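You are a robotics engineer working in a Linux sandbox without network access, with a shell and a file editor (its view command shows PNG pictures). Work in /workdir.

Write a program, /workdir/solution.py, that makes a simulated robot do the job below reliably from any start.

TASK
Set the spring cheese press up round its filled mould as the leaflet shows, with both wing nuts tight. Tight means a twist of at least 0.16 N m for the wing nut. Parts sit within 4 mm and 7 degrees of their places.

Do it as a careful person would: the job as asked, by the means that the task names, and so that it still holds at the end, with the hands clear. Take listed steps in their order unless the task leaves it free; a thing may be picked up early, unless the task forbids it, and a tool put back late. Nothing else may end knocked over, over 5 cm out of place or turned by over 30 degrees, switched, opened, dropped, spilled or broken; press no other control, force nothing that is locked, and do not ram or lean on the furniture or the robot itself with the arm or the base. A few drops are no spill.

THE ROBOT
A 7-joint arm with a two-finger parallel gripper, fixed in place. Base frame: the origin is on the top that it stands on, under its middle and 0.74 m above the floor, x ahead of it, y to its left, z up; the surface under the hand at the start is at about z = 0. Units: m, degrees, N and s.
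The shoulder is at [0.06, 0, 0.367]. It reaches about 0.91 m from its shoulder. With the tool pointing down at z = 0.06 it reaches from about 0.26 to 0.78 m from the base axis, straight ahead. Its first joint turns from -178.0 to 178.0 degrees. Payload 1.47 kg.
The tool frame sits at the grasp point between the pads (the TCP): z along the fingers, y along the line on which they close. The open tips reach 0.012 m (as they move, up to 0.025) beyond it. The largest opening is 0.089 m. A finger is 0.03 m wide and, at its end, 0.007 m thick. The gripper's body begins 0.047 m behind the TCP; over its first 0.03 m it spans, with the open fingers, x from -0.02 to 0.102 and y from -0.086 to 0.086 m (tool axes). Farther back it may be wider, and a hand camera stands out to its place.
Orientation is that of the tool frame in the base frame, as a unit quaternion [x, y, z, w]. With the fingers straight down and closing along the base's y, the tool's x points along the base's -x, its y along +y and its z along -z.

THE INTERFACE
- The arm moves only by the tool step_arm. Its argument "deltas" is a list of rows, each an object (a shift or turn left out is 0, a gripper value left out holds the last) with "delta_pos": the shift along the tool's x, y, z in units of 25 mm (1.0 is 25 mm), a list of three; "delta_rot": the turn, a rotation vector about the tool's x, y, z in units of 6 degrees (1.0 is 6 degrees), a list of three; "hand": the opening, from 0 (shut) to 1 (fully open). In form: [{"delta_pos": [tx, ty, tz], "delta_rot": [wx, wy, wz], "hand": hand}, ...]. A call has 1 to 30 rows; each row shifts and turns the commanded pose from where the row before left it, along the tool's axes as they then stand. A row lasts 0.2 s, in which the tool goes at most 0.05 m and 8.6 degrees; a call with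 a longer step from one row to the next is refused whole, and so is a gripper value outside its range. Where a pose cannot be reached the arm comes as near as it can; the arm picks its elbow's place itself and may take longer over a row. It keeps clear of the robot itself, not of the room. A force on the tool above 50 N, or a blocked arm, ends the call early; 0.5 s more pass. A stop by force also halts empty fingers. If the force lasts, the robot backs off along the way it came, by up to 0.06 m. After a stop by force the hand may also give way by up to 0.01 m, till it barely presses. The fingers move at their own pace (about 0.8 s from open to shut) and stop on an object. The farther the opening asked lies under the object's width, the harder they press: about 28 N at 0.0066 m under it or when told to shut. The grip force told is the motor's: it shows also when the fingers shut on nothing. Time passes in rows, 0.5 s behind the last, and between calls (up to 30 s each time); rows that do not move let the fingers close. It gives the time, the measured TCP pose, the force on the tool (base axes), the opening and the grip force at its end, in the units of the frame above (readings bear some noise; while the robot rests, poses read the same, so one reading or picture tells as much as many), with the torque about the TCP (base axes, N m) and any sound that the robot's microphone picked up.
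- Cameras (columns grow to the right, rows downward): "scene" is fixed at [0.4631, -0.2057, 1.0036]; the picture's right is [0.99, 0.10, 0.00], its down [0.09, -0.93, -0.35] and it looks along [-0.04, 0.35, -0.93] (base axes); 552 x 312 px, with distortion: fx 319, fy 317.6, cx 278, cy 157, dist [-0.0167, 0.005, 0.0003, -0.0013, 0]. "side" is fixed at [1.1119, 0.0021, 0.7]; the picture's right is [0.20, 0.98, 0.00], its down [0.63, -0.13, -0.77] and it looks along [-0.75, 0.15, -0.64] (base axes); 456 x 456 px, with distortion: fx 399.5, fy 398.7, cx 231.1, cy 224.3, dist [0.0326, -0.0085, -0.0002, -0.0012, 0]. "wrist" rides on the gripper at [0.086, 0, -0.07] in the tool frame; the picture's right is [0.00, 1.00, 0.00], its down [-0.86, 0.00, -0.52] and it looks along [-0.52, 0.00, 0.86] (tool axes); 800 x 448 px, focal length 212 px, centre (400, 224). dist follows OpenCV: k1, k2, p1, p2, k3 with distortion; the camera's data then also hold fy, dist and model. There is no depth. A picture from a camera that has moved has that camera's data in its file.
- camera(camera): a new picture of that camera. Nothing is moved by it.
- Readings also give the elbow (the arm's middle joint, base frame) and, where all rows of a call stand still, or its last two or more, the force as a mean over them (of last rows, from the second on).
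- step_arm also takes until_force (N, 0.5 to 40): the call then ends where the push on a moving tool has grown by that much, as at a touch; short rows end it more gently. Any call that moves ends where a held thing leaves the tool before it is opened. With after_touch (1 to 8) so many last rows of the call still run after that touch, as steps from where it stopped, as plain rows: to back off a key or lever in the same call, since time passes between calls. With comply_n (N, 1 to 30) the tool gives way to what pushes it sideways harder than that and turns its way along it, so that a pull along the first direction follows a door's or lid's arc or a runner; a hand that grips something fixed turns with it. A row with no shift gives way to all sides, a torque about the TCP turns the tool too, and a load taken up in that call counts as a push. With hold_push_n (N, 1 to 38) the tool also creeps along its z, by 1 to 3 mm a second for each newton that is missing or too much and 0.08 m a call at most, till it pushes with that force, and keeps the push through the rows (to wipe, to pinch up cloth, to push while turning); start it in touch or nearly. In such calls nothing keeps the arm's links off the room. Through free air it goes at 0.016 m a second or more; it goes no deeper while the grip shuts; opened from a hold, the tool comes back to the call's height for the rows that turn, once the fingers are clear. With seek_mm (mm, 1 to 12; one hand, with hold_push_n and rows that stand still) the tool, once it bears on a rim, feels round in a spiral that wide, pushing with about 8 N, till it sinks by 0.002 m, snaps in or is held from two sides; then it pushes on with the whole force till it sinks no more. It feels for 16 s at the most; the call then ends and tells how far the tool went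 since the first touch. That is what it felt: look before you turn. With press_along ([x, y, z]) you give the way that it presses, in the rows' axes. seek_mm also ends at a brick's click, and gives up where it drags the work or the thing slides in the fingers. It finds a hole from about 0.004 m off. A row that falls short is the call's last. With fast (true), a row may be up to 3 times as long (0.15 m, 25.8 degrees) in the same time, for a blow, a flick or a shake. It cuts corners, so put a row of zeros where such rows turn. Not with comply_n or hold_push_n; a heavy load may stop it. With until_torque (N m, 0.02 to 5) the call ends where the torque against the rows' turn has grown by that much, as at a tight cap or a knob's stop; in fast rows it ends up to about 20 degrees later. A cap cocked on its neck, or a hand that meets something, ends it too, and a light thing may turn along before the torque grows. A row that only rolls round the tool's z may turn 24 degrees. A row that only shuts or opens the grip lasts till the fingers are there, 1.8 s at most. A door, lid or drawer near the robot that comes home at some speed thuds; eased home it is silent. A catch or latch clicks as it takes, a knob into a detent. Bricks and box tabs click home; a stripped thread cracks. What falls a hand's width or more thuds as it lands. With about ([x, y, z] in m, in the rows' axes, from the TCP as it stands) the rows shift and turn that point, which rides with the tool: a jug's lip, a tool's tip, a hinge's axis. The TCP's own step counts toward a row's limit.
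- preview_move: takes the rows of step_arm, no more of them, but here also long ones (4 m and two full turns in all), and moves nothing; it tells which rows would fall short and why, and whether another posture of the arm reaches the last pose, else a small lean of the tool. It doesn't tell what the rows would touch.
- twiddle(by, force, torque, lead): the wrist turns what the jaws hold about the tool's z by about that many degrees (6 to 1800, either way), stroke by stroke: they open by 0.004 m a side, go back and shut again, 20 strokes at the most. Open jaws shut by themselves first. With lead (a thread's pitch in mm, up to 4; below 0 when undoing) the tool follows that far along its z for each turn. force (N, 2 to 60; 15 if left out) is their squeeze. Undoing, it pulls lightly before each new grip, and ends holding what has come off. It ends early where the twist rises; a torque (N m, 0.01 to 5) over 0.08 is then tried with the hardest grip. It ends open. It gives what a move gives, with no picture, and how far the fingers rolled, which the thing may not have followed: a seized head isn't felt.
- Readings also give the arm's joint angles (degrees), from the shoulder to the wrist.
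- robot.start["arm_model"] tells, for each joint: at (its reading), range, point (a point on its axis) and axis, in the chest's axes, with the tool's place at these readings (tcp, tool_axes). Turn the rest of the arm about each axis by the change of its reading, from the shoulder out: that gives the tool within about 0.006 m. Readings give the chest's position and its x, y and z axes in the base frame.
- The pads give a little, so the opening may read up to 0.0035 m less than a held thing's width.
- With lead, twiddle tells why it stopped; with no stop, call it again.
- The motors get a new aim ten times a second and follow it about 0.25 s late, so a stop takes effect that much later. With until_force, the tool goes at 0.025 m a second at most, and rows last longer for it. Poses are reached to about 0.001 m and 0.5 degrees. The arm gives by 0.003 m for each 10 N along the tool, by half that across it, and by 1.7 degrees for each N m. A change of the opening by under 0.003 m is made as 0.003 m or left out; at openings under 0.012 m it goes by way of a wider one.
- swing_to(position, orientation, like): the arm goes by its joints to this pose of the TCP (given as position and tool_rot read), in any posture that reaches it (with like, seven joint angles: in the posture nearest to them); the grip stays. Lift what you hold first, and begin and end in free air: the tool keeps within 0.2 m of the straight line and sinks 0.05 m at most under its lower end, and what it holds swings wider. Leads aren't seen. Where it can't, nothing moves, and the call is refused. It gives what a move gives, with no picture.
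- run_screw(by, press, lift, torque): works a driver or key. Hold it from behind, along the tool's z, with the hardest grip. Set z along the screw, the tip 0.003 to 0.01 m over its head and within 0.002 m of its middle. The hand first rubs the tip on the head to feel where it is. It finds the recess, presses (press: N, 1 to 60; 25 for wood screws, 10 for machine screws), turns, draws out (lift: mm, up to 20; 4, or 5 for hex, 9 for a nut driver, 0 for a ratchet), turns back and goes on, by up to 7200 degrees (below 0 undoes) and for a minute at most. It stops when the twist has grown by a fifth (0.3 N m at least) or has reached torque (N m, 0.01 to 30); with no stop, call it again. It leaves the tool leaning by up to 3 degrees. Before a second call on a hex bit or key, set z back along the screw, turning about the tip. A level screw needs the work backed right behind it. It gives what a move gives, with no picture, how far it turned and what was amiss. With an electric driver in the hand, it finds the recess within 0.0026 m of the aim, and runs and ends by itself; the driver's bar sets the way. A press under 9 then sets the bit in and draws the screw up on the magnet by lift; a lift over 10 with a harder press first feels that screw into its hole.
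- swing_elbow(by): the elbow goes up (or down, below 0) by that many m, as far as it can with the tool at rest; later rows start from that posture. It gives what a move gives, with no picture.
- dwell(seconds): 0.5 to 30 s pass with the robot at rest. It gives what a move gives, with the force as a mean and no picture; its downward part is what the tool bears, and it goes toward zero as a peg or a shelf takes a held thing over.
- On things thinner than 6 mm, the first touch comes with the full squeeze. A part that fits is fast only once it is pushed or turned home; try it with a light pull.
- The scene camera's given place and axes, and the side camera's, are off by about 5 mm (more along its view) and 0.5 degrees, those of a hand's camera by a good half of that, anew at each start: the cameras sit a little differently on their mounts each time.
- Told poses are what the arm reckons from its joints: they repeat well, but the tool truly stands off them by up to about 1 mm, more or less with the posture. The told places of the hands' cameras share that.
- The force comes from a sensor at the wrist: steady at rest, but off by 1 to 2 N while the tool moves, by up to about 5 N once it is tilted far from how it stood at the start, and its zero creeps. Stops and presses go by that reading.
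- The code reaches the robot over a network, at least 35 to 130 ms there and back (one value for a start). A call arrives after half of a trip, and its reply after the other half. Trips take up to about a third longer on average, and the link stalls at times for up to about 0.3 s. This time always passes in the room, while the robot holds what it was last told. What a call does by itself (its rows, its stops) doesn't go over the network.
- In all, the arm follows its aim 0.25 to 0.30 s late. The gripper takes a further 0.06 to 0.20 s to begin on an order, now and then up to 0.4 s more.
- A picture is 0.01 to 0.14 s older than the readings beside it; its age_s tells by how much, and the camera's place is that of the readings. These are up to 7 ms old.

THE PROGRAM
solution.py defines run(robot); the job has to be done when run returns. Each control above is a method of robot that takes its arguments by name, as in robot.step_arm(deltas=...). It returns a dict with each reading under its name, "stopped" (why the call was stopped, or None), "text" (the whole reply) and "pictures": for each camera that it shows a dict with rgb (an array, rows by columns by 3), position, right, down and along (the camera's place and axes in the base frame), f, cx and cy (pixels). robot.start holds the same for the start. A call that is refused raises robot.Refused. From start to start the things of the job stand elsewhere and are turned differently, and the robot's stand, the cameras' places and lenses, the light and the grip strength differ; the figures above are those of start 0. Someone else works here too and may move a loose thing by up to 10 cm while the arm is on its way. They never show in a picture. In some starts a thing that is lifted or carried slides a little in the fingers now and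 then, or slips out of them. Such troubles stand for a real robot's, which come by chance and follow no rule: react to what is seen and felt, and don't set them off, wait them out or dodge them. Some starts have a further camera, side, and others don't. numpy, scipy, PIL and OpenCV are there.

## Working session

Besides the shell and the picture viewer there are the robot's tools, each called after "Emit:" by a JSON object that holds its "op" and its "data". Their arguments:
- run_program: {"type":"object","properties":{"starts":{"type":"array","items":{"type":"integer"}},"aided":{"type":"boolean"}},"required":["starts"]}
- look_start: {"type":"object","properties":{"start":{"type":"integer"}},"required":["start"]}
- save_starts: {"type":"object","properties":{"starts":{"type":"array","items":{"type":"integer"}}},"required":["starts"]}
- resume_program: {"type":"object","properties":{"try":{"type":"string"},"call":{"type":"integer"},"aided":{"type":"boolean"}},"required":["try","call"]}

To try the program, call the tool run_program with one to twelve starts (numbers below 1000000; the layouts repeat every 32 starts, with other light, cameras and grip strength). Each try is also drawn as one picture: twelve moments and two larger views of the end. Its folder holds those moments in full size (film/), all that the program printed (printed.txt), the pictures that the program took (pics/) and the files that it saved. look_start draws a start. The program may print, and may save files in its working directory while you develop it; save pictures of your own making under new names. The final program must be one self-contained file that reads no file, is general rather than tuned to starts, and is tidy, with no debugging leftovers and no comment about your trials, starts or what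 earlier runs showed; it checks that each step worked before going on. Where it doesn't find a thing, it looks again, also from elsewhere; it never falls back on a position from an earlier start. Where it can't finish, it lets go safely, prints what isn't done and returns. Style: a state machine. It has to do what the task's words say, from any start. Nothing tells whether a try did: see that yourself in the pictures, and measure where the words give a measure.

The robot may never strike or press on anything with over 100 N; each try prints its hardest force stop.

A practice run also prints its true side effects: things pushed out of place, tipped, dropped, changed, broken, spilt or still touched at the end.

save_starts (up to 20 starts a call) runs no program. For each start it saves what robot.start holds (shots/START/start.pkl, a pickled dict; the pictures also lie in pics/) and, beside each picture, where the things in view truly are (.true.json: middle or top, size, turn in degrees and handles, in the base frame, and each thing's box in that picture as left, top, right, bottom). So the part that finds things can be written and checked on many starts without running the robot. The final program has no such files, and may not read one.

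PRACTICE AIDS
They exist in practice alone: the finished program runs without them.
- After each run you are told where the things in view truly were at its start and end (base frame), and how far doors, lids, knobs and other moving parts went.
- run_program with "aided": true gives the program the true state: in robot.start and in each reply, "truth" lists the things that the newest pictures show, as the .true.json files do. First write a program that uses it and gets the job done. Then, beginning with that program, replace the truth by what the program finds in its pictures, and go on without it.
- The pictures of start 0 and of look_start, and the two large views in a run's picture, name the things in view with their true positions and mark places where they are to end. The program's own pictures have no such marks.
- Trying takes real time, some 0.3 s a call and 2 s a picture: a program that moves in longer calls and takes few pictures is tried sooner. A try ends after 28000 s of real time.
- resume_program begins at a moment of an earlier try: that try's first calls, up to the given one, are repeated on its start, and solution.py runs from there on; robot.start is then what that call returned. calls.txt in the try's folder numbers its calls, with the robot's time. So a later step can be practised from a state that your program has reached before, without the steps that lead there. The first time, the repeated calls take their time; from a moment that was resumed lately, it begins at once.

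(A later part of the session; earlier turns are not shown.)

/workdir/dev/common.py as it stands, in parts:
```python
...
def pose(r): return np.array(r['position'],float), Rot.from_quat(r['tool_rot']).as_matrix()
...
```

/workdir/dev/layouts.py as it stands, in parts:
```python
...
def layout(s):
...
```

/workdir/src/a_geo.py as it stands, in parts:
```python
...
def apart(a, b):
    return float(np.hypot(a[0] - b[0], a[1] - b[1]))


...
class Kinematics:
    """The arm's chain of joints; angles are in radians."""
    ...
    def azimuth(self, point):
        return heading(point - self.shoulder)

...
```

```bash
cd /workdir && cat src/c1_shapes.py src/c2_view.py
```

```text
# ---------------------------------------------------------------- shapes, as the camera sees them

ROUNDING = 0.2 * MM       # what a rounded corner takes off an outline


def line(a, b):
    """Points of an edge, each with the edge's direction: (n, 2, 3)."""
    a, b = np.array(a, float), np.array(b, float)
    length = np.linalg.norm(b - a)
    count = int(np.clip(length / (2.5 * MM), 2, 40))
    points = a + (b - a) * ((np.arange(count) + 0.5) / count)[:, None]
    return np.stack([points, np.tile((b - a) / length, (count, 1))], 1)


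def ring(radius, middle):
    angles = np.linspace(0, 2 * np.pi, int(np.clip(radius / (0.35 * MM), 14, 64)), endpoint=False)
    out = np.c_[np.cos(angles), np.sin(angles), 0 * angles]
    return np.stack([middle + radius * out, np.cross(UP, out)], 1)


class Body:
    """A convex piece of something; it hides what lies behind it."""

    def __init__(self, corners, edges=()):
        self.faces = np.unique(spatial.ConvexHull(corners).equations.round(6), axis=0)
        self.fixed_edges = list(edges)
        self.core = np.vstack([share * corners + (1 - share) * corners.mean(0) for share in (0.4, 0.7)])

    def edges(self, eye):
        return self.fixed_edges

    def hides(self, points, eye):
        height = points @ self.faces[:, :3].T + self.faces[:, 3] + 0.15 * MM
        climb = (eye - points) @ self.faces[:, :3].T
        crossing = -height / np.where(climb == 0, 1e-12, climb)
        return np.where(climb < 0, crossing, 0).max(1, initial=0) < np.where(climb >= 0, crossing, 1).min(1, initial=1)


class Drum(Body):
    """An upright cylinder with slightly rounded rims; marks are the radii of further circles on its top."""

    def __init__(self, radius, bottom, top, at=(0, 0), marks=()):
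        self.radius, self.ends = radius, np.array([(*at, bottom + ROUNDING), (*at, top - ROUNDING)], float)
        rings = [ring(radius - ROUNDING, end) for end in self.ends]
        super().__init__(np.vstack(rings)[::2, 0], rings + [ring(mark, self.ends[1]) for mark in marks])

    def edges(self, eye):
        toward = (eye - self.ends[0]) * FLAT
        turn = np.degrees(np.arccos(min(1, self.radius / np.linalg.norm(toward))))
        return self.fixed_edges + [line(*(self.ends + self.radius * level(heading(toward) + side * turn))) for side in (-1, 1)]


class Cup(Drum):
    """A drum with a wall 3 mm thick and an open top."""

    def __init__(self, kind):
        self.inner = kind.width / 2 - 3 * MM
        super().__init__(kind.width / 2, 0, kind.height, marks=[self.inner])

    def hides(self, points, eye):
        at_rim = points + (eye - points) * (self.ends[1, 2] - points[:, 2:]) / (eye[2] - points[:, 2:])
        in_sight = np.maximum(np.hypot(*points.T[:2]), np.hypot(*at_rim.T[:2])) < self.inner
        return super().hides(points, eye) & ~in_sight


class Coil(Drum):
    """The spring: a drum from afar; from near by, the sides of that drum and the wire of its two end turns."""
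    WIRE = 0.8 * MM

    def __init__(self):
        super().__init__(SPRING.width / 2 - 0.3 * MM, 0.3 * MM, SPRING.height - 0.3 * MM)
        turns = np.linspace(0, 7, 141)
        heights = np.interp(turns, [0, 1, 6, 7], [self.WIRE, 3 * MM, SPRING.height - 3 * MM, SPRING.height - self.WIRE])
        wire = np.array([(SPRING.width / 2 - self.WIRE) * level(360 * turn) + UP * z for turn, z in zip(turns, heights)])
        along = np.gradient(wire, axis=0)
        self.wire = np.stack([wire, along / np.linalg.norm(along, axis=1, keepdims=True)], 1)[np.abs(turns - 3.5) > 2.5]
        self.faces[:, 3] += 2 * MM    # one sees into the coil

    def edges(self, eye):
        if np.linalg.norm(eye) > 0.22:
            return super().edges(eye)
        points, along = self.wire.transpose(1, 0, 2)
        across = np.cross(along, eye - points)
        across *= self.WIRE / np.linalg.norm(across, axis=1, keepdims=True)
        return super().edges(eye)[-2:] + [np.stack([points + side * across, along], 1) for side in (-1, 1)]


def prism(outline, thickness, marks=()):
    """An outline in x and z, drawn out along y."""
    sides = [np.insert(np.array(outline, float), 1, side * thickness / 2, axis=1) for side in (-1, 1)]
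    edges = [line(a, b) for side in sides for a, b in zip(side, np.roll(side, 1, 0))] + [line(a, b) for a, b in zip(*sides)]
    return Body(np.vstack(sides), edges + list(marks))


def block(kind, rounding, marks=()):
    corners = [(x * (kind.length / 2 - rounding), z * (kind.height - rounding)) for x, z in ((-1, 0), (1, 0), (1, 1), (-1, 1))]
    return prism(corners, kind.width - 2 * rounding, marks)


def leaflet_face():
    corners = np.array([(x * LEAFLET.length / 2, up * LEAFLET_RUN - LEAFLET.width / 2, up * LEAFLET.height)
                        for x, up in ((-1, 0), (1, 0), (1, 1), (-1, 1))])
    return Body(np.vstack([corners, corners + [0, 2 * MM, 0]]), [line(a, b) for a, b in zip(corners, np.roll(corners, 1, 0))])


WING = np.array([(8, 2), (14, 4.5), (21, 16), (19, 21), (12, 20), (7, 12)]) * MM
SHAPES = {
    BASE: [block(BASE, 2 * ROUNDING)] + [Drum(ROD_RADIUS, 0.042, ROD_TOP - 0.5 * MM, (side * ROD_AT, 0)) for side in (-1, 1)],
    LEAFLET: [leaflet_face()],
    DISH: [Cup(DISH)],
    MOULD: [Cup(MOULD)],
    FOLLOWER: [Drum(0.038, 0, DISC_HEIGHT), Drum(KNOB_RADIUS, DISC_HEIGHT, FOLLOWER.height)],
    BAR: [block(BAR, ROUNDING / 2, [ring(4.6 * MM, [side * ROD_AT, 0, BAR.height]) for side in (-1, 1)])],
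    SPRING: [Coil()],
    COLLAR: [Drum(0.012, 0, COLLAR.height, marks=[4.6 * MM])],
    NUT: [Drum(0.008, 0, 0.012, marks=[4.3 * MM])] + [prism(WING * [side, 1], 4 * MM) for side in (-1, 1)],
}


def box(x, y, z):
    return Body(np.array([(a, b, c) for a in x for b in y for c in z]))


STAND_BODIES = [box((-0.135, 0.140), (-0.130, 0.220), (0.065, 0.105)), Drum(0.11, 0, 0.07), Drum(0.07, 0.1, 0.4, (0.06, 0)),
                Drum(0.035, 0.1, 1, (-0.09, 0.17))]


def finger_outline():
    """The outline of the fully open fingers, in the tool frame."""
    edges = (((15, 48, 11.2), (15, 51, 11.2)), ((15, 52.15, 10), (15, 52.15, -4)),
             ((11, 45.26, 12.5), (-11, 45.26, 12.5)), ((-16, 45.26, 10), (-16, 45.26, -16)))
    return np.vstack([line(*(np.array(edge) * [MM, side * MM, MM])) for edge in edges for side in (-1, 1)])


def hand_bodies(opening):
    """The gripper, in the tool frame."""
    tip, pad, bodies = tip_reach(opening), opening / 2, [box((-0.025, 0.022), (-0.05, 0.05), (-0.13, -0.044))]
    for side in (-1, 1):
        bodies.append(box((-0.0155, 0.0155), (side * pad, side * (pad + 0.008)), (tip - 0.06, tip + 0.5 * MM)))
        linkage = ((pad, tip - 0.016), (pad + 0.012, tip - 0.016), (pad + 0.024, tip - 0.044), (pad, tip - 0.06))
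        knuckle = ((pad, tip - 0.042), (pad + 0.024, tip - 0.040), (0.063 + 0.31 * opening, -0.064), (0.02, -0.064))
        bodies += [Body(np.array([(x, side * y, z) for x in (-0.016, 0.016) for y, z in part])) for part in (linkage, knuckle)]
    return bodies


def hidden(points, eye, things):
    """Which points lie behind one of the things, given as (pose, bodies)."""
    behind = np.zeros(len(points), bool)
    for pose, bodies in things:
        inward = pose.inverse()
        for body in bodies:
            behind |= body.hides(inward(points), inward(eye))
    return behind


# ---------------------------------------------------------------- pictures

def sample(image, pixels):
    pixels = np.asarray(pixels, np.float32)
    return cv2.remap(image, pixels.reshape(len(pixels), -1, 2), None, cv2.INTER_LINEAR).reshape(pixels.shape[:-1] + image.shape[2:])


def blur(image, sigma):
    return cv2.GaussianBlur(image, (0, 0), sigma)


def ramp(values, zero, one):
    return np.clip((values - zero) / (one - zero), 0, 1).astype(np.float32)


def surroundings(image):
    """The image without its small things."""
    coarse = ndimage.median_filter(cv2.resize(image, None, fx=0.25, fy=0.25, interpolation=cv2.INTER_AREA), 11)
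    return cv2.resize(coarse, image.shape[::-1])


@dataclass
class Calibration:
    mount: Pose = field(default_factory=lambda: Pose(np.zeros(3)))    # the camera's true pose in its told frame
    warmth: float = 0.0      # of the table's colour
    light: float = 0.0


class View:
    """A picture of the hand's camera."""

    def __init__(self, picture, tool, opening, calibration):
        axes = Rotation.from_matrix(np.transpose([picture["right"], picture["down"], picture["along"]])).as_matrix()
        self.told, self.calibration = Pose(np.array(picture["position"], float), axes), calibration
        self.focal, self.centre = picture["f"], np.array([picture["cx"], picture["cy"]]) - 0.5
        self.tool, self.in_the_way = tool, [(tool, hand_bodies(opening)), (Pose(np.zeros(3)), STAND_BODIES)]
        rgb = blur(picture["rgb"].astype(np.float32), 0.6)
        self.size = np.array(rgb.shape[1::-1])
        red, green, blue = np.log(rgb + 4).transpose(2, 0, 1)
        self.light, self.warmth = (red + green + blue) / 3, blur(red - (green + blue) / 2, 0.7)
        scale = 8 * (blur(rgb.mean(2), 6)[..., None] + 25)
        self.slopes = [cv2.Sobel(rgb, cv2.CV_32F, dx, 1 - dx) / scale for dx in (1, 0)]

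    @property
    def camera(self):
        return self.told @ self.calibration.mount

    def project(self, points):
        local = self.camera.inverse()(points)
        return local[..., :2] / np.maximum(local[..., 2:], MM) * self.focal + self.centre

    def on_table(self, pixels):
        camera = self.camera
        rays = np.c_[(pixels - self.centre) / self.focal, np.ones(len(pixels))] @ camera.R.T
        return camera.p - rays * camera.p[2] / np.minimum(rays[:, 2:], -1e-3)

    def shows(self, points, things):
        framed = (np.abs(self.project(points) - self.size / 2) < self.size / 2 - 4).all(1)
        return framed & ~hidden(points, self.camera.p, self.in_the_way + things)

    def open_table(self, things):
        """An image that is 1 where nothing stands between the camera and the table."""
        pixels = np.dstack(np.meshgrid(*(np.arange(1.5, size, 4) for size in self.size)))
        covered = hidden(self.on_table(pixels.reshape(-1, 2)), self.camera.p, self.in_the_way + things)
        clear = cv2.erode(1 - covered.reshape(pixels.shape[:2]).astype(np.float32), np.ones((2, 2)))
        return cv2.resize(clear, self.light.shape[::-1])

    def bare(self):
        """An image that is 1 where the colour is the table's, in light or shade."""
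        return ramp(self.warmth - self.calibration.warmth, 0.19, 0.11) * ramp(self.light - self.calibration.light, 0.7, 0.5)

    @lru_cache(maxsize=16)
    def likeness(self, kind):
        """An image that is 1 where the colour suits a kind of part."""
        warmer = self.warmth - self.calibration.warmth
        if kind in (BASE, FOLLOWER, BAR, NUT):
            return ramp(warmer, 0.25, 0.42)
        neutral = ramp(warmer, 0.52, 0.36)
        if kind is COLLAR:
            return neutral * ramp(warmer, 0.04, 0.12) * ramp(self.light - self.calibration.light, 0, -0.4)
        if kind is SPRING:
            sparkle = np.sqrt(blur((self.light - blur(self.light, 2)) ** 2, 2))
            return neutral * ramp(warmer, 0.04, 0.14) * ramp(sparkle, 0.03, 0.08)
        return neutral * (1 - self.bare())

    def edges(self, kind, pose, things):
        """The edge points of a part that show in this picture, in the part's frame."""
        edges = np.vstack([edge for body in SHAPES[kind] for edge in body.edges(pose.inverse()(self.camera.p))])
        return edges[self.shows(pose(edges[:, 0]), [(pose, SHAPES[kind]), *things])]

    def normals(self, points, directions):
        """Where edge points lie in the picture, and the way across the edge there."""
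        pixels = self.project(points)
        along = self.project(points + directions * 0.1 * MM) - pixels
        return pixels, along[..., ::-1] * [1, -1] / (np.linalg.norm(along, axis=-1, keepdims=True) + 1e-9)

    def contrast(self, pixels, normals):
        """How sharply the colour changes across an edge, and not along it."""
        dx, dy = (sample(slope, pixels) for slope in self.slopes)
        nx, ny = normals[..., :1].astype(np.float32), normals[..., 1:].astype(np.float32)
        across, along = np.linalg.norm(dx * nx + dy * ny, axis=-1), np.linalg.norm(dx * ny - dy * nx, axis=-1)
        return np.maximum(across - 0.5 * along, 0)


def belief(contrast):
    return contrast ** 2 / (contrast ** 2 + 0.04 ** 2)


class Fit:
    """Fits a part's edges to pictures.

    The part may shift along and turn about the axes of a frame, by about spread (three lengths, three angles)."""
    STEPS = np.arange(-4, 4.1, 0.5)

    def __init__(self, kind, prior, frame, spread, views, things):
        self.kind, self.prior, self.frame, self.views, self.things = kind, prior, frame, views, things
        self.spread = np.r_[spread[:3], np.radians(spread[3:])]
        self.pose, self.quality = prior, 0.0

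    def moved(self, changes):
        """Places and axes of the part after changes (m, 6), which are in units of the spread."""
        changes = changes * self.spread
        turns = Rotation.from_rotvec(changes[:, 3:] @ self.frame.R.T).as_matrix()
        return self.frame(changes[:, :3]) + turns @ (self.prior.p - self.frame.p), turns @ self.prior.R

    def posed(self, change):
        places, axes = self.moved(change[None])
        return Pose(places[0], axes[0])

    def seen(self, change):
        sights = [(view, view.edges(self.kind, self.posed(change), self.things)) for view in self.views]
        return [(view, edges) for view, edges in sights if len(edges) > 8]

    def drawn(self, view, edges, changes):
        places, axes = self.moved(changes)
        return view.normals(edges[:, 0] @ axes.transpose(0, 2, 1) + places[:, None], edges[:, 1] @ axes.transpose(0, 2, 1))

    def refine(self, change, sights):
        """Pulls the edge points to the nearest edges in the pictures. Returns the change and the share that met one."""
        for reach in (2.5, 2, 1.5, 1.2, 1, 1):
            rows, misses, weights = [], [], []
            for view, edges in sights:
                pixels, normals = self.drawn(view, edges, change + np.vstack([np.zeros(6), 1e-3 * np.eye(6)]))
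                rows.append(((pixels[1:] - pixels[0]) * normals[0]).sum(-1).T / 1e-3)
                across = normals[0][:, None]
                profile = view.contrast(pixels[0][:, None] + across * self.STEPS[:, None], across)
                left, here, right = profile[:, :-2], profile[:, 1:-1], profile[:, 2:]
                peaks = self.STEPS[1:-1] + 0.25 * (right - left) / np.maximum(2 * here - left - right, 1e-6)
                worth = ((here >= left) & (here > right)) * belief(here) / (1 + (peaks / reach) ** 2) ** 2
                best = np.arange(len(edges)), worth.argmax(1)
                misses.append(peaks[best] * (worth[best] > 0))
                weights.append(worth[best])
            J, miss, weight = np.vstack(rows), np.concatenate(misses), np.concatenate(weights)
            trust = weight * 150 / len(weight)
            change = change + np.linalg.solve(J.T * trust @ J + np.eye(6), J.T * trust @ miss - change)
        return change, weight.sum() / (len(weight) + 10)

    def filled(self):
        """The share of the part's outline that is filled with its colour."""
        points = self.pose(np.vstack([body.core for body in SHAPES[self.kind][:1 if self.kind is BASE else None]]))
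        shares = [sample(view.likeness(self.kind), view.project(points))[view.shows(points, self.things)] for view in self.views]
        return np.concatenate(shares + [[1]]).mean()

    def solve(self, tries):
        """Tries poses at random within the spread, and refines the best of them."""
        sights = self.seen(np.zeros(6))
        if not sights:
            return self
        changes = np.random.default_rng(0).normal(size=(tries, 6)) * np.linspace(0, 1.3, tries)[:, None] ** 0.5
        stride = 1 + sum(len(edges) for _, edges in sights) // 150
        scores = np.hstack([belief(view.contrast(*self.drawn(view, edges[::stride], changes))) for view, edges in sights]).mean(1)
        found = [self.refine(change, sights) for change in changes[[0, *np.argsort(-scores)[:1 + tries // 400]]]]
        change = max(found, key=lambda result: result[1] - 0.004 * result[0] @ result[0])[0]
        sights = self.seen(change)
        if sights:
            change, met = self.refine(change, sights)
            self.pose = self.posed(change)
            self.met, self.fill = met, self.filled()
            self.quality = met * self.fill
        return self


def best_fit(kind, prior, frame, spread, views, things, tries):
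    """A fit that, in a single view of a spring, also tries where its wire ends."""
    fits = []
    for phase in range(0, 360, 45 if kind is SPRING and len(views) == 1 else 360):
        turn = Pose(np.zeros(3), spin(phase))
        fits.append(Fit(kind, prior @ turn, frame, spread, views, things).solve(tries))
        fits[-1].pose = fits[-1].pose @ turn.inverse()
    return max(fits, key=lambda fit: fit.quality)


class FingerFit(Fit):
    """Fits the open fingers, which tells how the camera is shifted on its mount."""

    def __init__(self, view):
        super().__init__(None, view.tool, view.tool, (3 * MM, 3 * MM, 3 * MM, 0.3, 0.3, 0.3), [view], [])

    def seen(self, change):
        return [(self.views[0], finger_outline())]

    def filled(self):
        return 1
```

```bash
cd /workdir && cat src/c3_eyes.py src/x_debug.py src/y_trutheyes.py dev/h.py dev/sheet.py
```

```text
# ---------------------------------------------------------------- finding things

def table_grid(cell):
    x, y = np.meshgrid(np.arange(-0.45, 1.05, cell), np.arange(-1, 1, cell))
    return np.dstack([x, y, 0 * x])


def learn_table_colour(views, calibration):
    """The table is the large thing in view with the coolest colour."""
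    warmth, light = np.array([view.warmth for view in views]), np.array([view.light for view in views])
    counts, levels = np.histogram(warmth[light > 3.7], np.arange(-0.5, 0.3, 0.01))
    counts = ndimage.gaussian_filter1d(counts.astype(float), 1.5)
    peaks = (counts == ndimage.maximum_filter1d(counts, 5)) & (counts > 0.15 * counts.max())
    calibration.warmth = levels[np.argmax(peaks)] + 0.005
    calibration.light = np.median(light[np.abs(warmth - calibration.warmth) < 0.05])


def learn_mount(views, calibration):
    """Finds how the camera sits on its mount.

    The open fingers give its shift. Its turn is that by which the table's grain lies alike in all views."""
    told = views[0].told.inverse()(views[0].tool.p)
    seen = np.median([view.camera.inverse()(FingerFit(view).solve(2000).pose.p) for view in views], axis=0)

    def mount(turn):
        return Pose(told - rot(turn) @ seen, rot(turn))

    cell, turn = 1.5 * MM, np.zeros(3)
    calibration.mount = mount(turn)
    grid = table_grid(cell)
    for pyramid in (1, 0):
        tops = []
        for view in views:
            pixels, eye = view.project(grid), view.camera.p
            table = cv2.erode((blur(view.warmth, 1.3) < calibration.warmth + 0.1).astype(np.float32), np.ones((5, 5)))
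            good = ((sample(table, pixels) > 0.99) & (np.linalg.norm(grid - eye, axis=2) < 1.7 * eye[2])).astype(np.float32)
            light = sample(view.light, pixels) * good
            fine, coarse = (blur(light, sigma) / (blur(good, sigma) + 1e-4) for sigma in (1, 4))
            tops.append(((128 + 127 * np.tanh(15 * (fine - coarse) * good)).astype(np.uint8),
                         cv2.erode(good.astype(np.uint8), np.ones((25, 25)))))
        matches = []
        for i, j in zip(*np.tril_indices(len(views), -1)):
            spots = cv2.goodFeaturesToTrack(tops[i][0], 60, 0.02, 15, mask=tops[i][1] & tops[j][1], blockSize=15)
            if spots is not None:
                others, found, _ = cv2.calcOpticalFlowPyrLK(tops[i][0], tops[j][0], spots, None, winSize=(31, 31), maxLevel=pyramid)
                matches.append([(view, view.project(grid[0, 0] + np.insert(cells[found > 0], 2, 0, axis=1) * cell))
                                for view, cells in ((views[i], spots), (views[j], others))])

        def misses(turn):
            calibration.mount = mount(turn)
            return np.concatenate([(a.on_table(in_a) - b.on_table(in_b))[:, :2].ravel() for (a, in_a), (b, in_b) in matches] + [turn * 0.1]) / MM

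        turn = optimize.least_squares(misses, turn, loss="cauchy", f_scale=0.7, x_scale=MM).x
        calibration.mount = mount(turn)


class Chart:
    """The table from above, put together from several views."""
    CELL = 3 * MM

    def __init__(self, views):
        self.views, self.grid = views, table_grid(self.CELL)
        shown = self.weights(0, []) > 0
        self.bare = (self.layers(0, View.bare) * shown).max(0)
        self.covered = shown.any(0) * (1 - self.bare)

    def layers(self, height, image_of):
        return np.array([sample(image_of(view), view.project(self.grid + UP * height)) for view in self.views])

    def weights(self, height, things):
        """How well each view shows each cell."""
        slants = np.array([np.linalg.norm(self.grid - view.camera.p, axis=2) / view.camera.p[2] for view in self.views])
        return (self.layers(height, lambda view: view.open_table(things)) > 0.9) * ramp(slants, 2.6, 1.3)

    def peaks(self, scores, count):
        rows, columns = np.nonzero((scores == ndimage.maximum_filter(scores, 9)) & (scores > 0))
        order = np.argsort(-scores[rows, columns])[:count]
        return list(zip(rows[order], columns[order]))

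    def footprints(self, kind, solids):
        """Likely poses of a large part, with their scores: the table is covered under it and bare round it."""
        size = np.arange(-90, 91) * self.CELL
        cells = np.dstack([*np.meshgrid(size, size), np.zeros((len(size), len(size)))])
        yaws = [0] if kind.is_round else np.arange(0, 360 if kind is LEAFLET else 180, 4)
        scores = []
        for yaw in yaws:
            gap = gaps(Part(kind, Pose(np.zeros(3), spin(yaw))).solids()[:1], cells - UP)
            inside, band = (gap < -2 * MM) & (gap > -0.04), (gap > 4 * MM) & (gap < 0.016)
            zones = [(self.covered, inside), (self.bare, band)]
            if kind is LEAFLET:
                depth = cells @ level(yaw + 90) + kind.width / 2
                zones = [(self.covered, inside & (depth < 0.05)), (self.bare, band & (depth < 0)),
                         (self.bare, band & (depth > 0) & (depth < 0.04))]
            scores.append(np.prod([cv2.filter2D(image, -1, zone / zone.sum()) for image, zone in zones], 0))
        best, turns = np.max(scores, 0) * (gaps(solids, self.grid) > 0.01), np.argmax(scores, 0)
        return [(best[cell], [Pose(self.grid[cell], spin(yaws[turns[cell]]))]) for cell in self.peaks(best, 5)]

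    def cue(self, kind, view):
        """Where a view shows a spot like a small part: brass for a nut, dark for a collar, sparkling for a spring."""
        dark = ramp(surroundings(view.light) - view.light, 0.15, 0.5)
        grey = ramp(view.warmth - surroundings(view.warmth), 0.03, 0.14)
        return blur(view.likeness(kind) * {NUT: 1, COLLAR: dark, SPRING: grey * (1 - dark)}[kind], 1)

    def spots(self, kind, solids, things):
        """Likely places of a small part, with their scores and the poses that it may have there."""
        height = min(kind.height, kind.width) / 2
        weights = self.weights(height, things)
        cue = (self.layers(height, lambda view: self.cue(kind, view)) * weights).sum(0) / (weights.sum(0) + 0.5)
        scores = 1.7 * (blur(cue, 1.5) - blur(cue, 6)) * (blur(self.bare, 10) > 0.5) * (gaps(solids, self.grid) > 4 * MM)
        return [(scores[cell], ways_to_rest(kind, self.grid[cell])) for cell in self.peaks(scores, 6)]


class Eyes:
    """Finds the parts in pictures and notes their poses in the world."""
    LEAST_MERIT = 0.17
    LEAST_QUALITY = {BASE: 0.17, DISH: 0.27, MOULD: 0.27, FOLLOWER: 0.25, BAR: 0.5, SPRING: 0.17, COLLAR: 0.2, NUT: 0.17}

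    def __init__(self, arm, world):
        self.arm, self.world, self.calibration = arm, world, Calibration()

    def look(self):
        return View(self.arm.picture(), self.arm.pose, self.arm.width, self.calibration)

    def calibrate(self, views):
        learn_table_colour(views, self.calibration)
        learn_mount(views, self.calibration)

    def placed(self, but=()):
        return [part for part in self.world.known() + [self.world.leaflet] if part.pose is not None and part not in but]

    def things(self, but=()):
        return [(part.pose, SHAPES[part.kind]) for part in self.placed(but)]

    def fit(self, part, prior, views, shift, turn, lift=0.3 * MM, tries=600):
        """Fits a resting part that may be off its prior pose by a shift, a turn round the upright, and a lift."""
        turn = 0 if part.kind.is_round and prior.lean < 20 else turn
        lean = np.degrees(lift / max(part.kind.length, 0.06))
        frame = Pose(prior(UP * part.kind.height / 2))
        return best_fit(part.kind, prior, frame, (shift, shift, lift, lean, lean, turn), views, self.things([part]), tries)

    def candidates(self, part, chart):
        """Poses that a part may have on the table, the likeliest first."""
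        others = self.placed([part] + self.world.steps * (part is self.world.base))
        solids = [STAND_PLATE] + [solid for other in others for solid in other.solids()]
        large = part.kind.width > 0.025
        found = []
        for score, priors in chart.footprints(part.kind, solids) if large else chart.spots(part.kind, solids, self.things()):
            fits = [self.fit(part, prior, chart.views, *((8 * MM, 3) if large else (4 * MM, 15))) for prior in priors]
            fit = max(fits, key=lambda fit: fit.quality)
            found.append((score * fit.quality, fit.pose))
        trace("  CANDIDATES", part.kind.name, [round(float(merit), 2) for merit, _ in found])
        return [pose for merit, pose in sorted(found, key=lambda entry: -entry[0]) if merit > self.LEAST_MERIT]

    def search(self, views):
        """Finds the base, the leaflet and the loose parts, the large ones first, and the bare spots between them."""
        world, chart = self.world, Chart(views)
        loose = [part for part in world.steps if not part.fitted]
        for part in loose:
            part.pose = None
        for part in (world.base, world.leaflet):
            for pose in self.candidates(part, chart)[:1]:
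                turned = part.kind is BASE and part.pose is not None and abs(wrap(pose.yaw - part.pose.yaw)) > 90
                world.place(part, pose @ Pose(np.zeros(3), spin(180 * turned)))
        for kind in (BAR, FOLLOWER, DISH, MOULD, NUT, COLLAR, SPRING):
            parts = [part for part in loose if part.kind is kind]
            poses = self.candidates(parts[0], chart) if parts else []
            for part in parts:
                part.pose = poses[0] if poses else None
                poses = [pose for pose in poses if apart(Part(kind, pose).middle, part.middle) > 0.014]
        known = gaps([STAND_PLATE] + [solid for part in self.placed() for solid in part.solids()], chart.grid) < 0.03
        margin = ndimage.distance_transform_edt((blur(chart.bare, 2) > 0.5) | known) * chart.CELL
        spots = np.dstack([chart.grid, margin])[::10, ::10].reshape(-1, 4)
        world.bare_spots = spots[spots[:, 3] > 0.05]

    def accept(self, part, fit, least=None):
        """Notes a fit's pose if the fit is good, and says whether it is."""
        self.last = fit
        trace("  FIT", part.kind.name, fit)
        good = fit.quality > (least or self.LEAST_QUALITY[part.kind])
        if good:
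            self.world.place(part, fit.pose)
        return good

    def find_on_press(self, part, priors, views):
        """Looks for a part that is not on the table at the given poses."""
        self.accept(part, max((self.fit(part, prior, views, 4 * MM, 15, 3 * MM) for prior in priors), key=lambda fit: fit.quality))

    def find(self, part, view):
        """Fits a part close to where it is believed to be; a small one may have tipped over."""
        kind = part.kind
        shift, turn = {BASE: (2 * MM, 1), BAR: (5 * MM, 4)}.get(kind, (5 * MM, 10))
        if part.on_table:
            fit = self.fit(part, part.at_rest(), [view], shift, turn, tries=2000)
            if part.rod and fit.quality < 0.45:
                others = [self.fit(part, prior, [view], shift, 15) for prior in ways_to_rest(kind, part.middle)]
                fit = max([fit] + [other for other in others if other.quality > 1.25 * fit.quality], key=lambda fit: fit.quality)
        else:
            fit = self.fit(part, part.pose, [view], shift, turn, 2 * MM, 2000)
        if not self.accept(part, fit):
            raise Setback(f"the {kind.name} is not where it was")

    def in_hand(self, part, hold, view):
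        """The held part's pose in the tool frame; it may have slid down or turned a little between the pads."""
        frame = Pose(view.tool(UP * 0.015), spin(heading(np.cross(UP, view.tool.R[:, 1]))))
        spread = (1.5 * MM, 0.7 * MM, 3 * MM, 1.5, 2, 1)
        if part.kind is DISH:
            spread = (2.5 * MM, 2.5 * MM, 3 * MM, 2, 2, 3)
        if part.rod:
            spread = (0.4 * MM, 0.5 * MM, 2 * MM, 0.5, 1, 8 if part.kind is NUT else 0)
        self.last = fit = best_fit(part.kind, view.tool @ hold, frame, spread, [view], self.things([part]), 2000)
        trace("  FIT", part.kind.name, fit)
        if fit.quality > self.LEAST_QUALITY[part.kind]:
            hold = view.tool.inverse() @ fit.pose
        view.in_the_way.append((view.tool @ hold, SHAPES[part.kind]))
        return hold

    def on_seat(self, part, view):
        """Whether a part is seen in its place in the press."""
        height = part.pose.p[2] if part.kind is NUT else part.kind.seat
        part.pose = Pose(self.world.seat(part).p * FLAT + UP * height, spin(part.pose.yaw))
        self.find(self.world.base, view)
        prior = Pose(self.world.seat(part).p * FLAT + UP * height, part.pose.R)
        fit = self.fit(part, prior, [view], 0.6 * MM if part.rod else 2.5 * MM, 20 if part.kind is NUT else 1, 2 * MM, 2000)
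        return self.accept(part, fit, 0.27 if part.rod else 0.4) and self.world.seated(part)


import pickle as _pickle
np.set_printoptions(precision=4, suppress=True, linewidth=250)
_state = {"n": 0, "truth": []}
def trace(*a):
    if a[0] == "STATE": _state["tag"] = f"{a[1]} {a[2]}"
    with open("log.txt", "a") as f: f.write(" ".join(map(str, a)) + "\n")
def _logged(name):
    inner = getattr(Arm, name)
    def outer(self, *a, **k):
        try: return inner(self, *a, **k)
        finally:
            r = self.reply
            trace(f"  {r['time_s']:.1f} {name} p", self.pose.p, "e", np.round((self.pose.p - self.aim.p) * 1e3, 1), np.round(np.degrees(rotvec(self.pose.R @ self.aim.R.T)), 1), "F", self.force, "T", self.torque, "w", self.width, np.round(np.degrees(self.q)).astype(int), (self.stopped or "")[:70], r.get("sound", ""), list(k.items()) or "")
    setattr(Arm, name, outer)
_read = Arm.read
def _read2(self, reply): self.reply = reply; _read(self, reply)
Arm.read = _read2
for _n in ("follow", "swing", "set_jaws", "rest"): _logged(_n)
def _picture(self, tag=""):
    r = self.robot.camera(camera="wrist"); _state["n"] += 1; _state["truth"] = r.get("truth", [])
    pic = dict(r["pictures"]["wrist"]); pic["png"] = cv2.imencode(".png", pic.pop("rgb")[:, :, ::-1])[1]
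    _pickle.dump(dict(pic=pic, truth=_state["truth"], width=self.width, tag=tag or _state.get("tag", ""), q=self.q, belief=_belief()), open(f"p{_state['n']:03d}.pkl", "wb"))
    trace("  PIC", _state["n"], tag)
    return r["pictures"]["wrist"]
Arm.picture = _picture
_NAMES = {"base": "press base", "drip dish": "drip dish", "mould": "filled cheese mould", "follower": "cheese follower", "cross bar": "cross bar", "spring": "press spring", "collar": "thrust collar", "wing nut": "wing nut", "leaflet": "cheese press leaflet"}
def true_pose(kind, t):
    c = np.array(t["centre"])
    if kind is BASE or kind is LEAFLET: return Pose(c * FLAT, spin(t["yaw"]))
    R = spin(t["yaw"]) @ rot([np.radians(t["tilt"] if t["tilt"] > 45 else 0), 0, 0])
    return Pose(c - R[:, 2] * kind.height / 2, R)
def true_near(kind, p, truth=None):
    T = [t for t in (truth or _state["truth"]) if t["name"] == _NAMES[kind.name]]
    return min(T, key=lambda t: np.linalg.norm(np.array(t["centre"]) - p)) if T else None
_job_init = Job.__init__
def _job_init2(self, robot): _job_init(self, robot); _state["job"] = self
Job.__init__ = _job_init2
def _belief():
    j = _state["job"]; w = j.world; P = [w.base, w.leaflet] + w.steps
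    return dict(parts=[(p.pose and (p.pose.p, p.pose.R), p.fitted) for p in P], part=P.index(j.part) if j.part else None, hold=j.hold and (j.hold.p, j.hold.R), tool=(j.arm.pose.p, j.arm.pose.R))


class Eyes:
    def __init__(self, arm, world): self.arm, self.world = arm, world
    def look(self):
        self.arm.picture(); return _state["truth"]
    def glance(self, view):
        T = list(self.arm.robot.start["truth"]) + view
        for p in (self.world.base, self.world.leaflet):
            t = true_near(p.kind, np.zeros(3), T)
            if t: p.pose = true_pose(p.kind, t)
    def search(self, views):
        world, seen = self.world, []
        for view in views:
            for t in view: seen[:] = [o for o in seen if not (o["name"] == t["name"] and apart(o["centre"], t["centre"]) < 0.01)] + [t]
        for kind in (BASE, LEAFLET, DISH, MOULD, FOLLOWER, BAR, SPRING, COLLAR, NUT):
            T = [t for t in seen if t["name"] == _NAMES[kind.name]]
            parts = [p for p in [world.base, world.leaflet] + world.steps if p.kind is kind]
            for p in parts:
                if p.fitted: T = [t for t in T if apart(t["centre"], p.pose.p) > 0.01]
            for p, t in zip([p for p in parts if not p.fitted], T): world.place(p, true_pose(kind, t))
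        trace("SURVEY", [(p.kind.name, p.pose is not None and p.pose.p) for p in [world.base, world.leaflet] + world.steps])
        if not len(world.bare_spots):
            c = np.array([p.pose.p for p in world.known()]); g = np.array([(x, y, 0) for x in np.arange(-0.3, 0.9, 0.04) for y in np.arange(-0.9, 0.9, 0.04)])
            world.bare_spots = g[np.linalg.norm(g[:, None] - c, axis=2).min(1) < 0.05]
    def find(self, part, view):
        t = true_near(part.kind, part.middle)
        trace("  TRUE", part.kind.name, t and (t["centre"], t["yaw"], t["tilt"]))
        if t:
            pose = true_pose(part.kind, t)
            if (part.upright and abs(wrap(pose.yaw - part.pose.yaw)) > 90): pose = Pose(pose.p, pose.R @ spin(180)) if pose.lean < 20 else pose
            self.world.place(part, pose)
    def on_seat(self, part, view):
        self.find(part, view); d = part.pose.p - self.world.seat(part).p
        trace("  SEAT", part.kind.name, np.round(d * 1e3, 1))
        return np.hypot(*d[:2]) < 0.004 and (-0.01 if part.kind is NUT else -0.004) < d[2] < 0.004
    def in_hand(self, part, hold, view):
        now = self.arm.pose @ hold; mid = now(UP * part.kind.height / 2); t = true_near(part.kind, mid)
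        if t is None: trace("  HAND none"); return hold
        d = (np.array(t["centre"]) - mid)
        trace("  HAND", part.kind.name, np.round(d @ self.arm.pose.R * 1e3, 1), "yaw", round(wrap(t["yaw"] - now.yaw, 180)), "tilt", t["tilt"], round(now.lean))
        return self.arm.pose.inverse() @ now.shifted(d * (1 if np.linalg.norm(d) > 1.5 * MM else 0.4))
import sys, glob, pickle, time, json, os; sys.path.insert(0, "/workdir/dev")
src = "".join(open(f"/workdir/src/{n}.py").read() for n in ("a_geo", "b_arm", "c1_shapes", "c2_view", "c3_eyes"))
exec(compile(src, "src", "exec"))
x = open("/workdir/src/x_debug.py").read(); exec(x[x.index("_NAMES"):x.index("_job_init")])
from sheet import load, sheet
np.set_printoptions(precision=2, suppress=True, linewidth=200)
def trace(*a): pass
KINDS = {k.name: k for k in SHAPES}
def pic(run, n, mount):
    d = load(f"/workdir/runs/{run}/p{n:03d}.pkl"); v = View(d["pic"], Pose(*d["belief"]["tool"]), d["width"], mount); v.rgb = d["pic"]["rgb"]; v.d = d; v.n = n
    return v
def mount_of(run):
    f = f"/workdir/dev/mount_{run}.npy"
    if not os.path.exists(f):
        m = Calibration(); V = [pic(run, n, m) for n in range(1, 7)]; learn_table_colour(V, m); learn_mount(V, m); np.save(f, np.r_[m.mount.p, rotvec(m.mount.R), m.warmth, m.light])
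    a = np.load(f); return Calibration(Pose(a[:3], rot(a[3:6])), a[6], a[7])
def world_of(v):
    w = World(); P = [w.base, w.leaflet] + w.steps; b = v.d["belief"]
    for p, (pose, fitted) in zip(P, b["parts"]): p.pose, p.fitted = pose and Pose(*pose), fitted
    return w, (P[b["part"]] if b["part"] is not None else None), b["hold"] and Pose(*b["hold"])
def overlay(v, items, things=(), zoom=3, half=75, at=None):
    c = v.project(at if at is not None else items[0][1](UP * items[0][0].height / 2)); x0, y0 = int(np.clip(c[0] - half, 0, 800 - 2 * half)), int(np.clip(c[1] - half, 0, 448 - 2 * half))
    im = cv2.resize(v.rgb[y0:y0 + 2 * half, x0:x0 + 2 * half], None, fx=zoom, fy=zoom, interpolation=cv2.INTER_CUBIC)
    for kind, pose, *col in items:
        for u in v.project(pose(v.edges(kind, pose, [t for t in things if t[1] is not SHAPES[kind] or np.linalg.norm(t[0].p - pose.p) > 0.02])[:, 0])):
            cv2.circle(im, tuple(np.round(((u - [x0, y0] + 0.5) * zoom - 0.5) * 16).astype(int)), 14, col[0] if col else (255, 0, 0), -1, cv2.LINE_AA, 4)
    return im
RUNS = ["016_start1", "016_start6", "016_start10"] + [f"018_start{s}" for s in (2, 3, 5, 7, 8, 9, 12, 21)]
def truths(V):
    seen = []
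    for v in V:
        for t in v.d["truth"]: seen[:] = [o for o in seen if not (o["name"] == t["name"] and apart(o["centre"], t["centre"]) < 0.01)] + [t]
    return [(k, true_pose(k, t)) for k in SHAPES for t in seen if t["name"] == _NAMES[k.name]]
def err(kind, a, b):
    mid = UP * kind.height / 2
    return np.r_[(a(mid) - b(mid)) * 1e3, 0 if kind.is_round else wrap(a.yaw - b.yaw, 180), np.degrees(np.arccos(np.clip(a.R[:, 2] @ b.R[:, 2], -1, 1)))]
import sys, pickle, cv2, numpy as np, glob
def load(f):
    d = pickle.load(open(f, "rb")); d["pic"]["rgb"] = cv2.imdecode(d["pic"]["png"], 1)[:, :, ::-1].copy(); return d
def sheet(ims, cols, out="/tmp/sheet.png"):
    h = max(i.shape[0] for i in ims); w = max(i.shape[1] for i in ims)
    ims = [cv2.copyMakeBorder(i, 0, h - i.shape[0] + 2, 0, w - i.shape[1] + 2, cv2.BORDER_CONSTANT) for i in ims]
    while len(ims) % cols: ims.append(np.zeros_like(ims[0]))
    cv2.imwrite(out, np.vstack([np.hstack(ims[i:i + cols]) for i in range(0, len(ims), cols)])[:, :, ::-1])
if __name__ == "__main__":
    run, cols, mode = sys.argv[1], int(sys.argv[2]), sys.argv[3]
    ims = []
    for n in sys.argv[4:]:
        d = load(f"/workdir/runs/{run}/p{int(n):03d}.pkl"); im = d["pic"]["rgb"]
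        if mode == "mid": im = im[60:400, 230:570].copy()
        if mode == "zoom": im = cv2.resize(im[130:350, 290:510], None, fx=2, fy=2, interpolation=cv2.INTER_CUBIC)
        cv2.putText(im, f"{n} {d['tag']}", (4, 14), 0, 0.45, (255, 0, 0), 1); ims.append(im)
    sheet(ims, cols)
```

```bash
cd /workdir && cat dev/layouts.py && python3 dev/layouts.py | head -50; cat dev/survclear2.py
```

```text
import sys, pickle, json, glob; sys.path.insert(0, "/workdir")
from solution import *
import solution as S
def layout(s):
    st = pickle.load(open(f"/workdir/shots/{s}/start.pkl", "rb")); T = []
    def add(ts):
        for t in ts:
            if not any(o["name"] == t["name"] and (apart(o["centre"], t["centre"]) < 0.01 or t["name"] == "cheese press leaflet") for o in T): T.append(t)
    for f in glob.glob(f"/workdir/shots/{s}/pics/*.true.json"):
        j = json.load(open(f)); add(j if isinstance(j, list) else j.get("things", j))
    for f in glob.glob(f"/workdir/runs/0*_start{s}/p00[1-6].pkl"):
        add([t for t in pickle.load(open(f, "rb")).get("truth", []) if t["name"] == "cheese press leaflet"])
    w = World()
    for kind in (BASE, LEAFLET, DISH, MOULD, FOLLOWER, BAR, SPRING, COLLAR, NUT):
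        for p, t in zip([p for p in [w.base, w.leaflet] + w.steps if p.kind is kind], [t for t in T if t["name"] == S._NAMES[kind.name]]): p.pose = true_pose(kind, t)
    return st, w, T
exec(open("dev/survclear.py").read().split("for s in range")[0])
for s in (1, 5, 11, 12, 21):
    st = pickle.load(open(f"shots/{s}/start.pkl", "rb")); T = {}
    for f in glob.glob(f"shots/{s}/pics/*.true.json"):
        j = json.load(open(f)); j = j if isinstance(j, list) else j.get("things", j)
        for t in j: T[t["name"]] = t
    kin, w = Kinematics(st), World()
    w.leaflet.pose = true_pose(LEAFLET, T["cheese press leaflet"]); w.base.pose = true_pose(BASE, T["press base"])
    az = kin.azimuth(w.base.pose.p); balls = np.vstack([finger_balls(0.089), PALM_BALLS])
    qs = [np.radians(st["joint angles"]), kin.solve(Pose(kin.around(0, 0.36, 0.34), down(0, 31)))]
    for d, r, roll, tilt in ((-35, 0.36, -60, 0), (-30, 0.43, 0, 31), (0, 0.46, 0, 31), (30, 0.43, 0, 31), (35, 0.36, 60, 0)):
        qs.append(kin.solve(Pose(kin.around(az + d, r, 0.31), down(az + d + roll, tilt))))
    print(s)
    for q in qs:
        L = kin.link_balls(q); H = carried(balls, kin.forward(q))
        print("  ", np.degrees(q).round().astype(int), "hand/world", round(w.room(H, fixed=[STAND_PLATE]) * 1e3), "links/world", round(w.room(L, fixed=[STAND_PLATE]) * 1e3), "links/post", round((gaps([STAND_POST], L[:, :3]) - L[:, 3]).min() * 1e3), "hand/post", round((gaps([STAND_POST, ARM_FOOT], H[:, :3]) - H[:, 3]).min() * 1e3), L[-1, :3].round(2))
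for s in range(32):
    st = pickle.load(open(f"shots/{s}/start.pkl", "rb")); print(s, np.round(st["joint angles"]).astype(int), end="; ")
```

View /workdir/start0/pics/000_side.png

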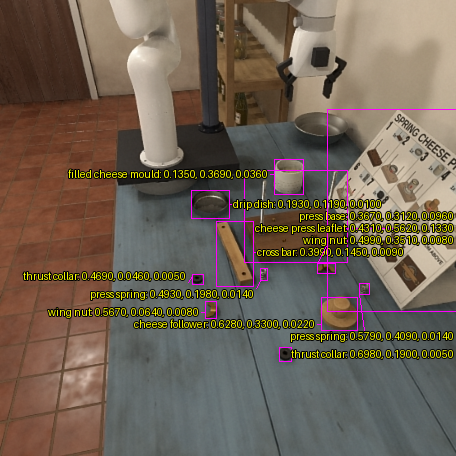

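```bash
cd /workdir && cat > /tmp/az.py <<'E'
import sys; sys.path.insert(0,'/workdir/dev')
from layouts import *
for s in range(32):
    st,w,T=layout(s); kin=Kinematics(st); p=np.array(st['position'])
    azs=[kin.azimuth(x.pose.p) for x in w.steps if x.pose is not None]
    L=w.leaflet.pose
    print(s,'hand az %.0f r %.2f z %.2f'%(kin.azimuth(p),apart(p,kin.shoulder),p[2]),'base az %.0f r %.2f'%(kin.azimuth(w.base.pose.p),apart(w.base.pose.p,kin.shoulder)) if w.base.pose else None,'parts %.0f..%.0f'%(min(azs),max(azs)), len(azs), 'leaflet az %.0f r %.2f'%(kin.azimuth(L.p),apart(L.p,kin.shoulder)) if L else None, np.round(st['joint angles']).astype(int))
E
python3 /tmp/az.py
```

```text
0 hand az 71 r 0.40 z 0.31 base az 45 r 0.44 parts 6..79 10 leaflet az 57 r 0.67 [  64  -13    7  133    2   60 -111]
1 hand az -52 r 0.33 z 0.29 base az -63 r 0.48 parts -91..-33 10 leaflet az -37 r 0.63 [-57 -25   4 148   2  58 126]
2 hand az 27 r 0.48 z 0.29 base az 23 r 0.41 parts -10..63 10 leaflet az 44 r 0.68 [   9    4   19  118   -2   58 -152]
3 hand az 13 r 0.40 z 0.31 base az 47 r 0.50 parts 3..71 10 leaflet az 56 r 0.68 [  91  -36  -67  129  -35   70 -138]
4 hand az -11 r 0.48 z 0.25 base az 29 r 0.41 parts -5..71 10 leaflet az 52 r 0.58 [ 13   7 -24 123   4  51 166]
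5 hand az -7 r 0.40 z 0.35 base az -8 r 0.41 parts -44..45 10 leaflet az 10 r 0.62 [-94 -51  66 124  45  85 135]
6 hand az -59 r 0.39 z 0.34 base az -28 r 0.48 parts -57..1 10 leaflet az -3 r 0.63 [-65 -16   5 131   2  65 119]
7 hand az -32 r 0.41 z 0.34 base az 24 r 0.42 parts -17..53 10 leaflet az 48 r 0.54 [-43 -12  10 127   2  65 146]
8 hand az 31 r 0.41 z 0.35 base az 36 r 0.42 parts 5..67 10 leaflet az 57 r 0.61 [  51  -13  -19  125   -4   67 -145]
9 hand az -55 r 0.34 z 0.29 base az -19 r 0.29 parts -80..23 10 leaflet az 9 r 0.46 [-59 -22   4 145   2  57 124]
10 hand az -31 r 0.46 z 0.28 base az 35 r 0.40 parts -8..67 10 leaflet az 61 r 0.57 [-62   2  31 124  -2  54 150]
11 hand az 12 r 0.40 z 0.30 base az -23 r 0.45 parts -53..13 10 leaflet az 6 r 0.59 [  90  -35  -68  131  -35   68 -140]
12 hand az 56 r 0.49 z 0.29 base az 73 r 0.51 parts 40..121 10 leaflet az 55 r 0.68 [  50    7    6  115   -1   58 -123]
13 hand az 10 r 0.40 z 0.28 base az 24 r 0.42 parts -20..55 10 leaflet az 55 r 0.51 [  87  -31  -71  134  -34   62 -144]
14 hand az 35 r 0.48 z 0.30 base az 47 r 0.40 parts 12..91 10 leaflet az 63 r 0.64 [  24    4   11  116   -1   60 -144]
15 hand az 58 r 0.41 z 0.31 base az 44 r 0.51 parts 6..66 10 leaflet az 56 r 0.67 [  52  -11    6  132    1   60 -123]
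16 hand az -3 r 0.40 z 0.28 base az 44 r 0.33 parts -3..90 10 None [  76  -35  -71  133  -37   66 -154]
17 hand az 33 r 0.41 z 0.33 base az 33 r 0.55 parts 5..70 10 leaflet az 47 r 0.71 [  54  -12  -20  128   -4   63 -144]
18 hand az 61 r 0.34 z 0.31 base az 18 r 0.41 parts -16..73 10 leaflet az 43 r 0.55 [  54  -26    6  144    3   61 -122]
19 hand az 17 r 0.41 z 0.29 base az 65 r 0.48 parts 28..87 10 None [  92  -30  -69  132  -31   63 -138]
20 hand az -2 r 0.40 z 0.28 base az -6 r 0.37 parts -54..42 10 leaflet az 21 r 0.57 [  79  -37  -72  133  -39   65 -151]
21 hand az -28 r 0.41 z 0.29 base az -57 r 0.36 parts -92..0 10 leaflet az -31 r 0.58 [-58 -10  29 133   6  55 147]
22 hand az -54 r 0.47 z 0.26 base az -58 r 0.49 parts -92..-27 10 leaflet az -36 r 0.63 [-52   4  -3 122   0  53 126]
23 hand az -21 r 0.41 z 0.30 base az 27 r 0.54 parts -1..57 10 None [-109  -52   72  129   50   79  120]
24 hand az -29 r 0.38 z 0.29 base az 28 r 0.42 parts -4..77 10 None [-64 -17  34 138  11  57 142]
25 hand az -9 r 0.40 z 0.33 base az 37 r 0.45 parts 9..79 10 None [-97 -53  67 126  48  84 131]
26 hand az 17 r 0.38 z 0.36 base az -22 r 0.37 parts -57..19 10 leaflet az 8 r 0.54 [  73  -29  -48  130  -22   72 -144]
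27 hand az -84 r 0.39 z 0.35 base az -61 r 0.46 parts -91..-6 10 None [-89 -16   4 129   1  66  94]
28 hand az 69 r 0.37 z 0.33 base az 32 r 0.48 parts 4..67 10 leaflet az 57 r 0.66 [  61  -20    7  136    3   64 -114]
29 hand az -31 r 0.44 z 0.31 base az 14 r 0.51 parts -20..46 10 None [-19  -4 -12 124  -1  60 150]
30 hand az 25 r 0.34 z 0.34 base az 19 r 0.40 parts -20..78 10 leaflet az 48 r 0.52 [  63  -32  -32  139  -18   69 -139]
31 hand az 10 r 0.43 z 0.31 base az 20 r 0.46 parts -14..46 10 leaflet az -5 r 0.62 [ 100  -44  -75  123  -44   76 -136]
```

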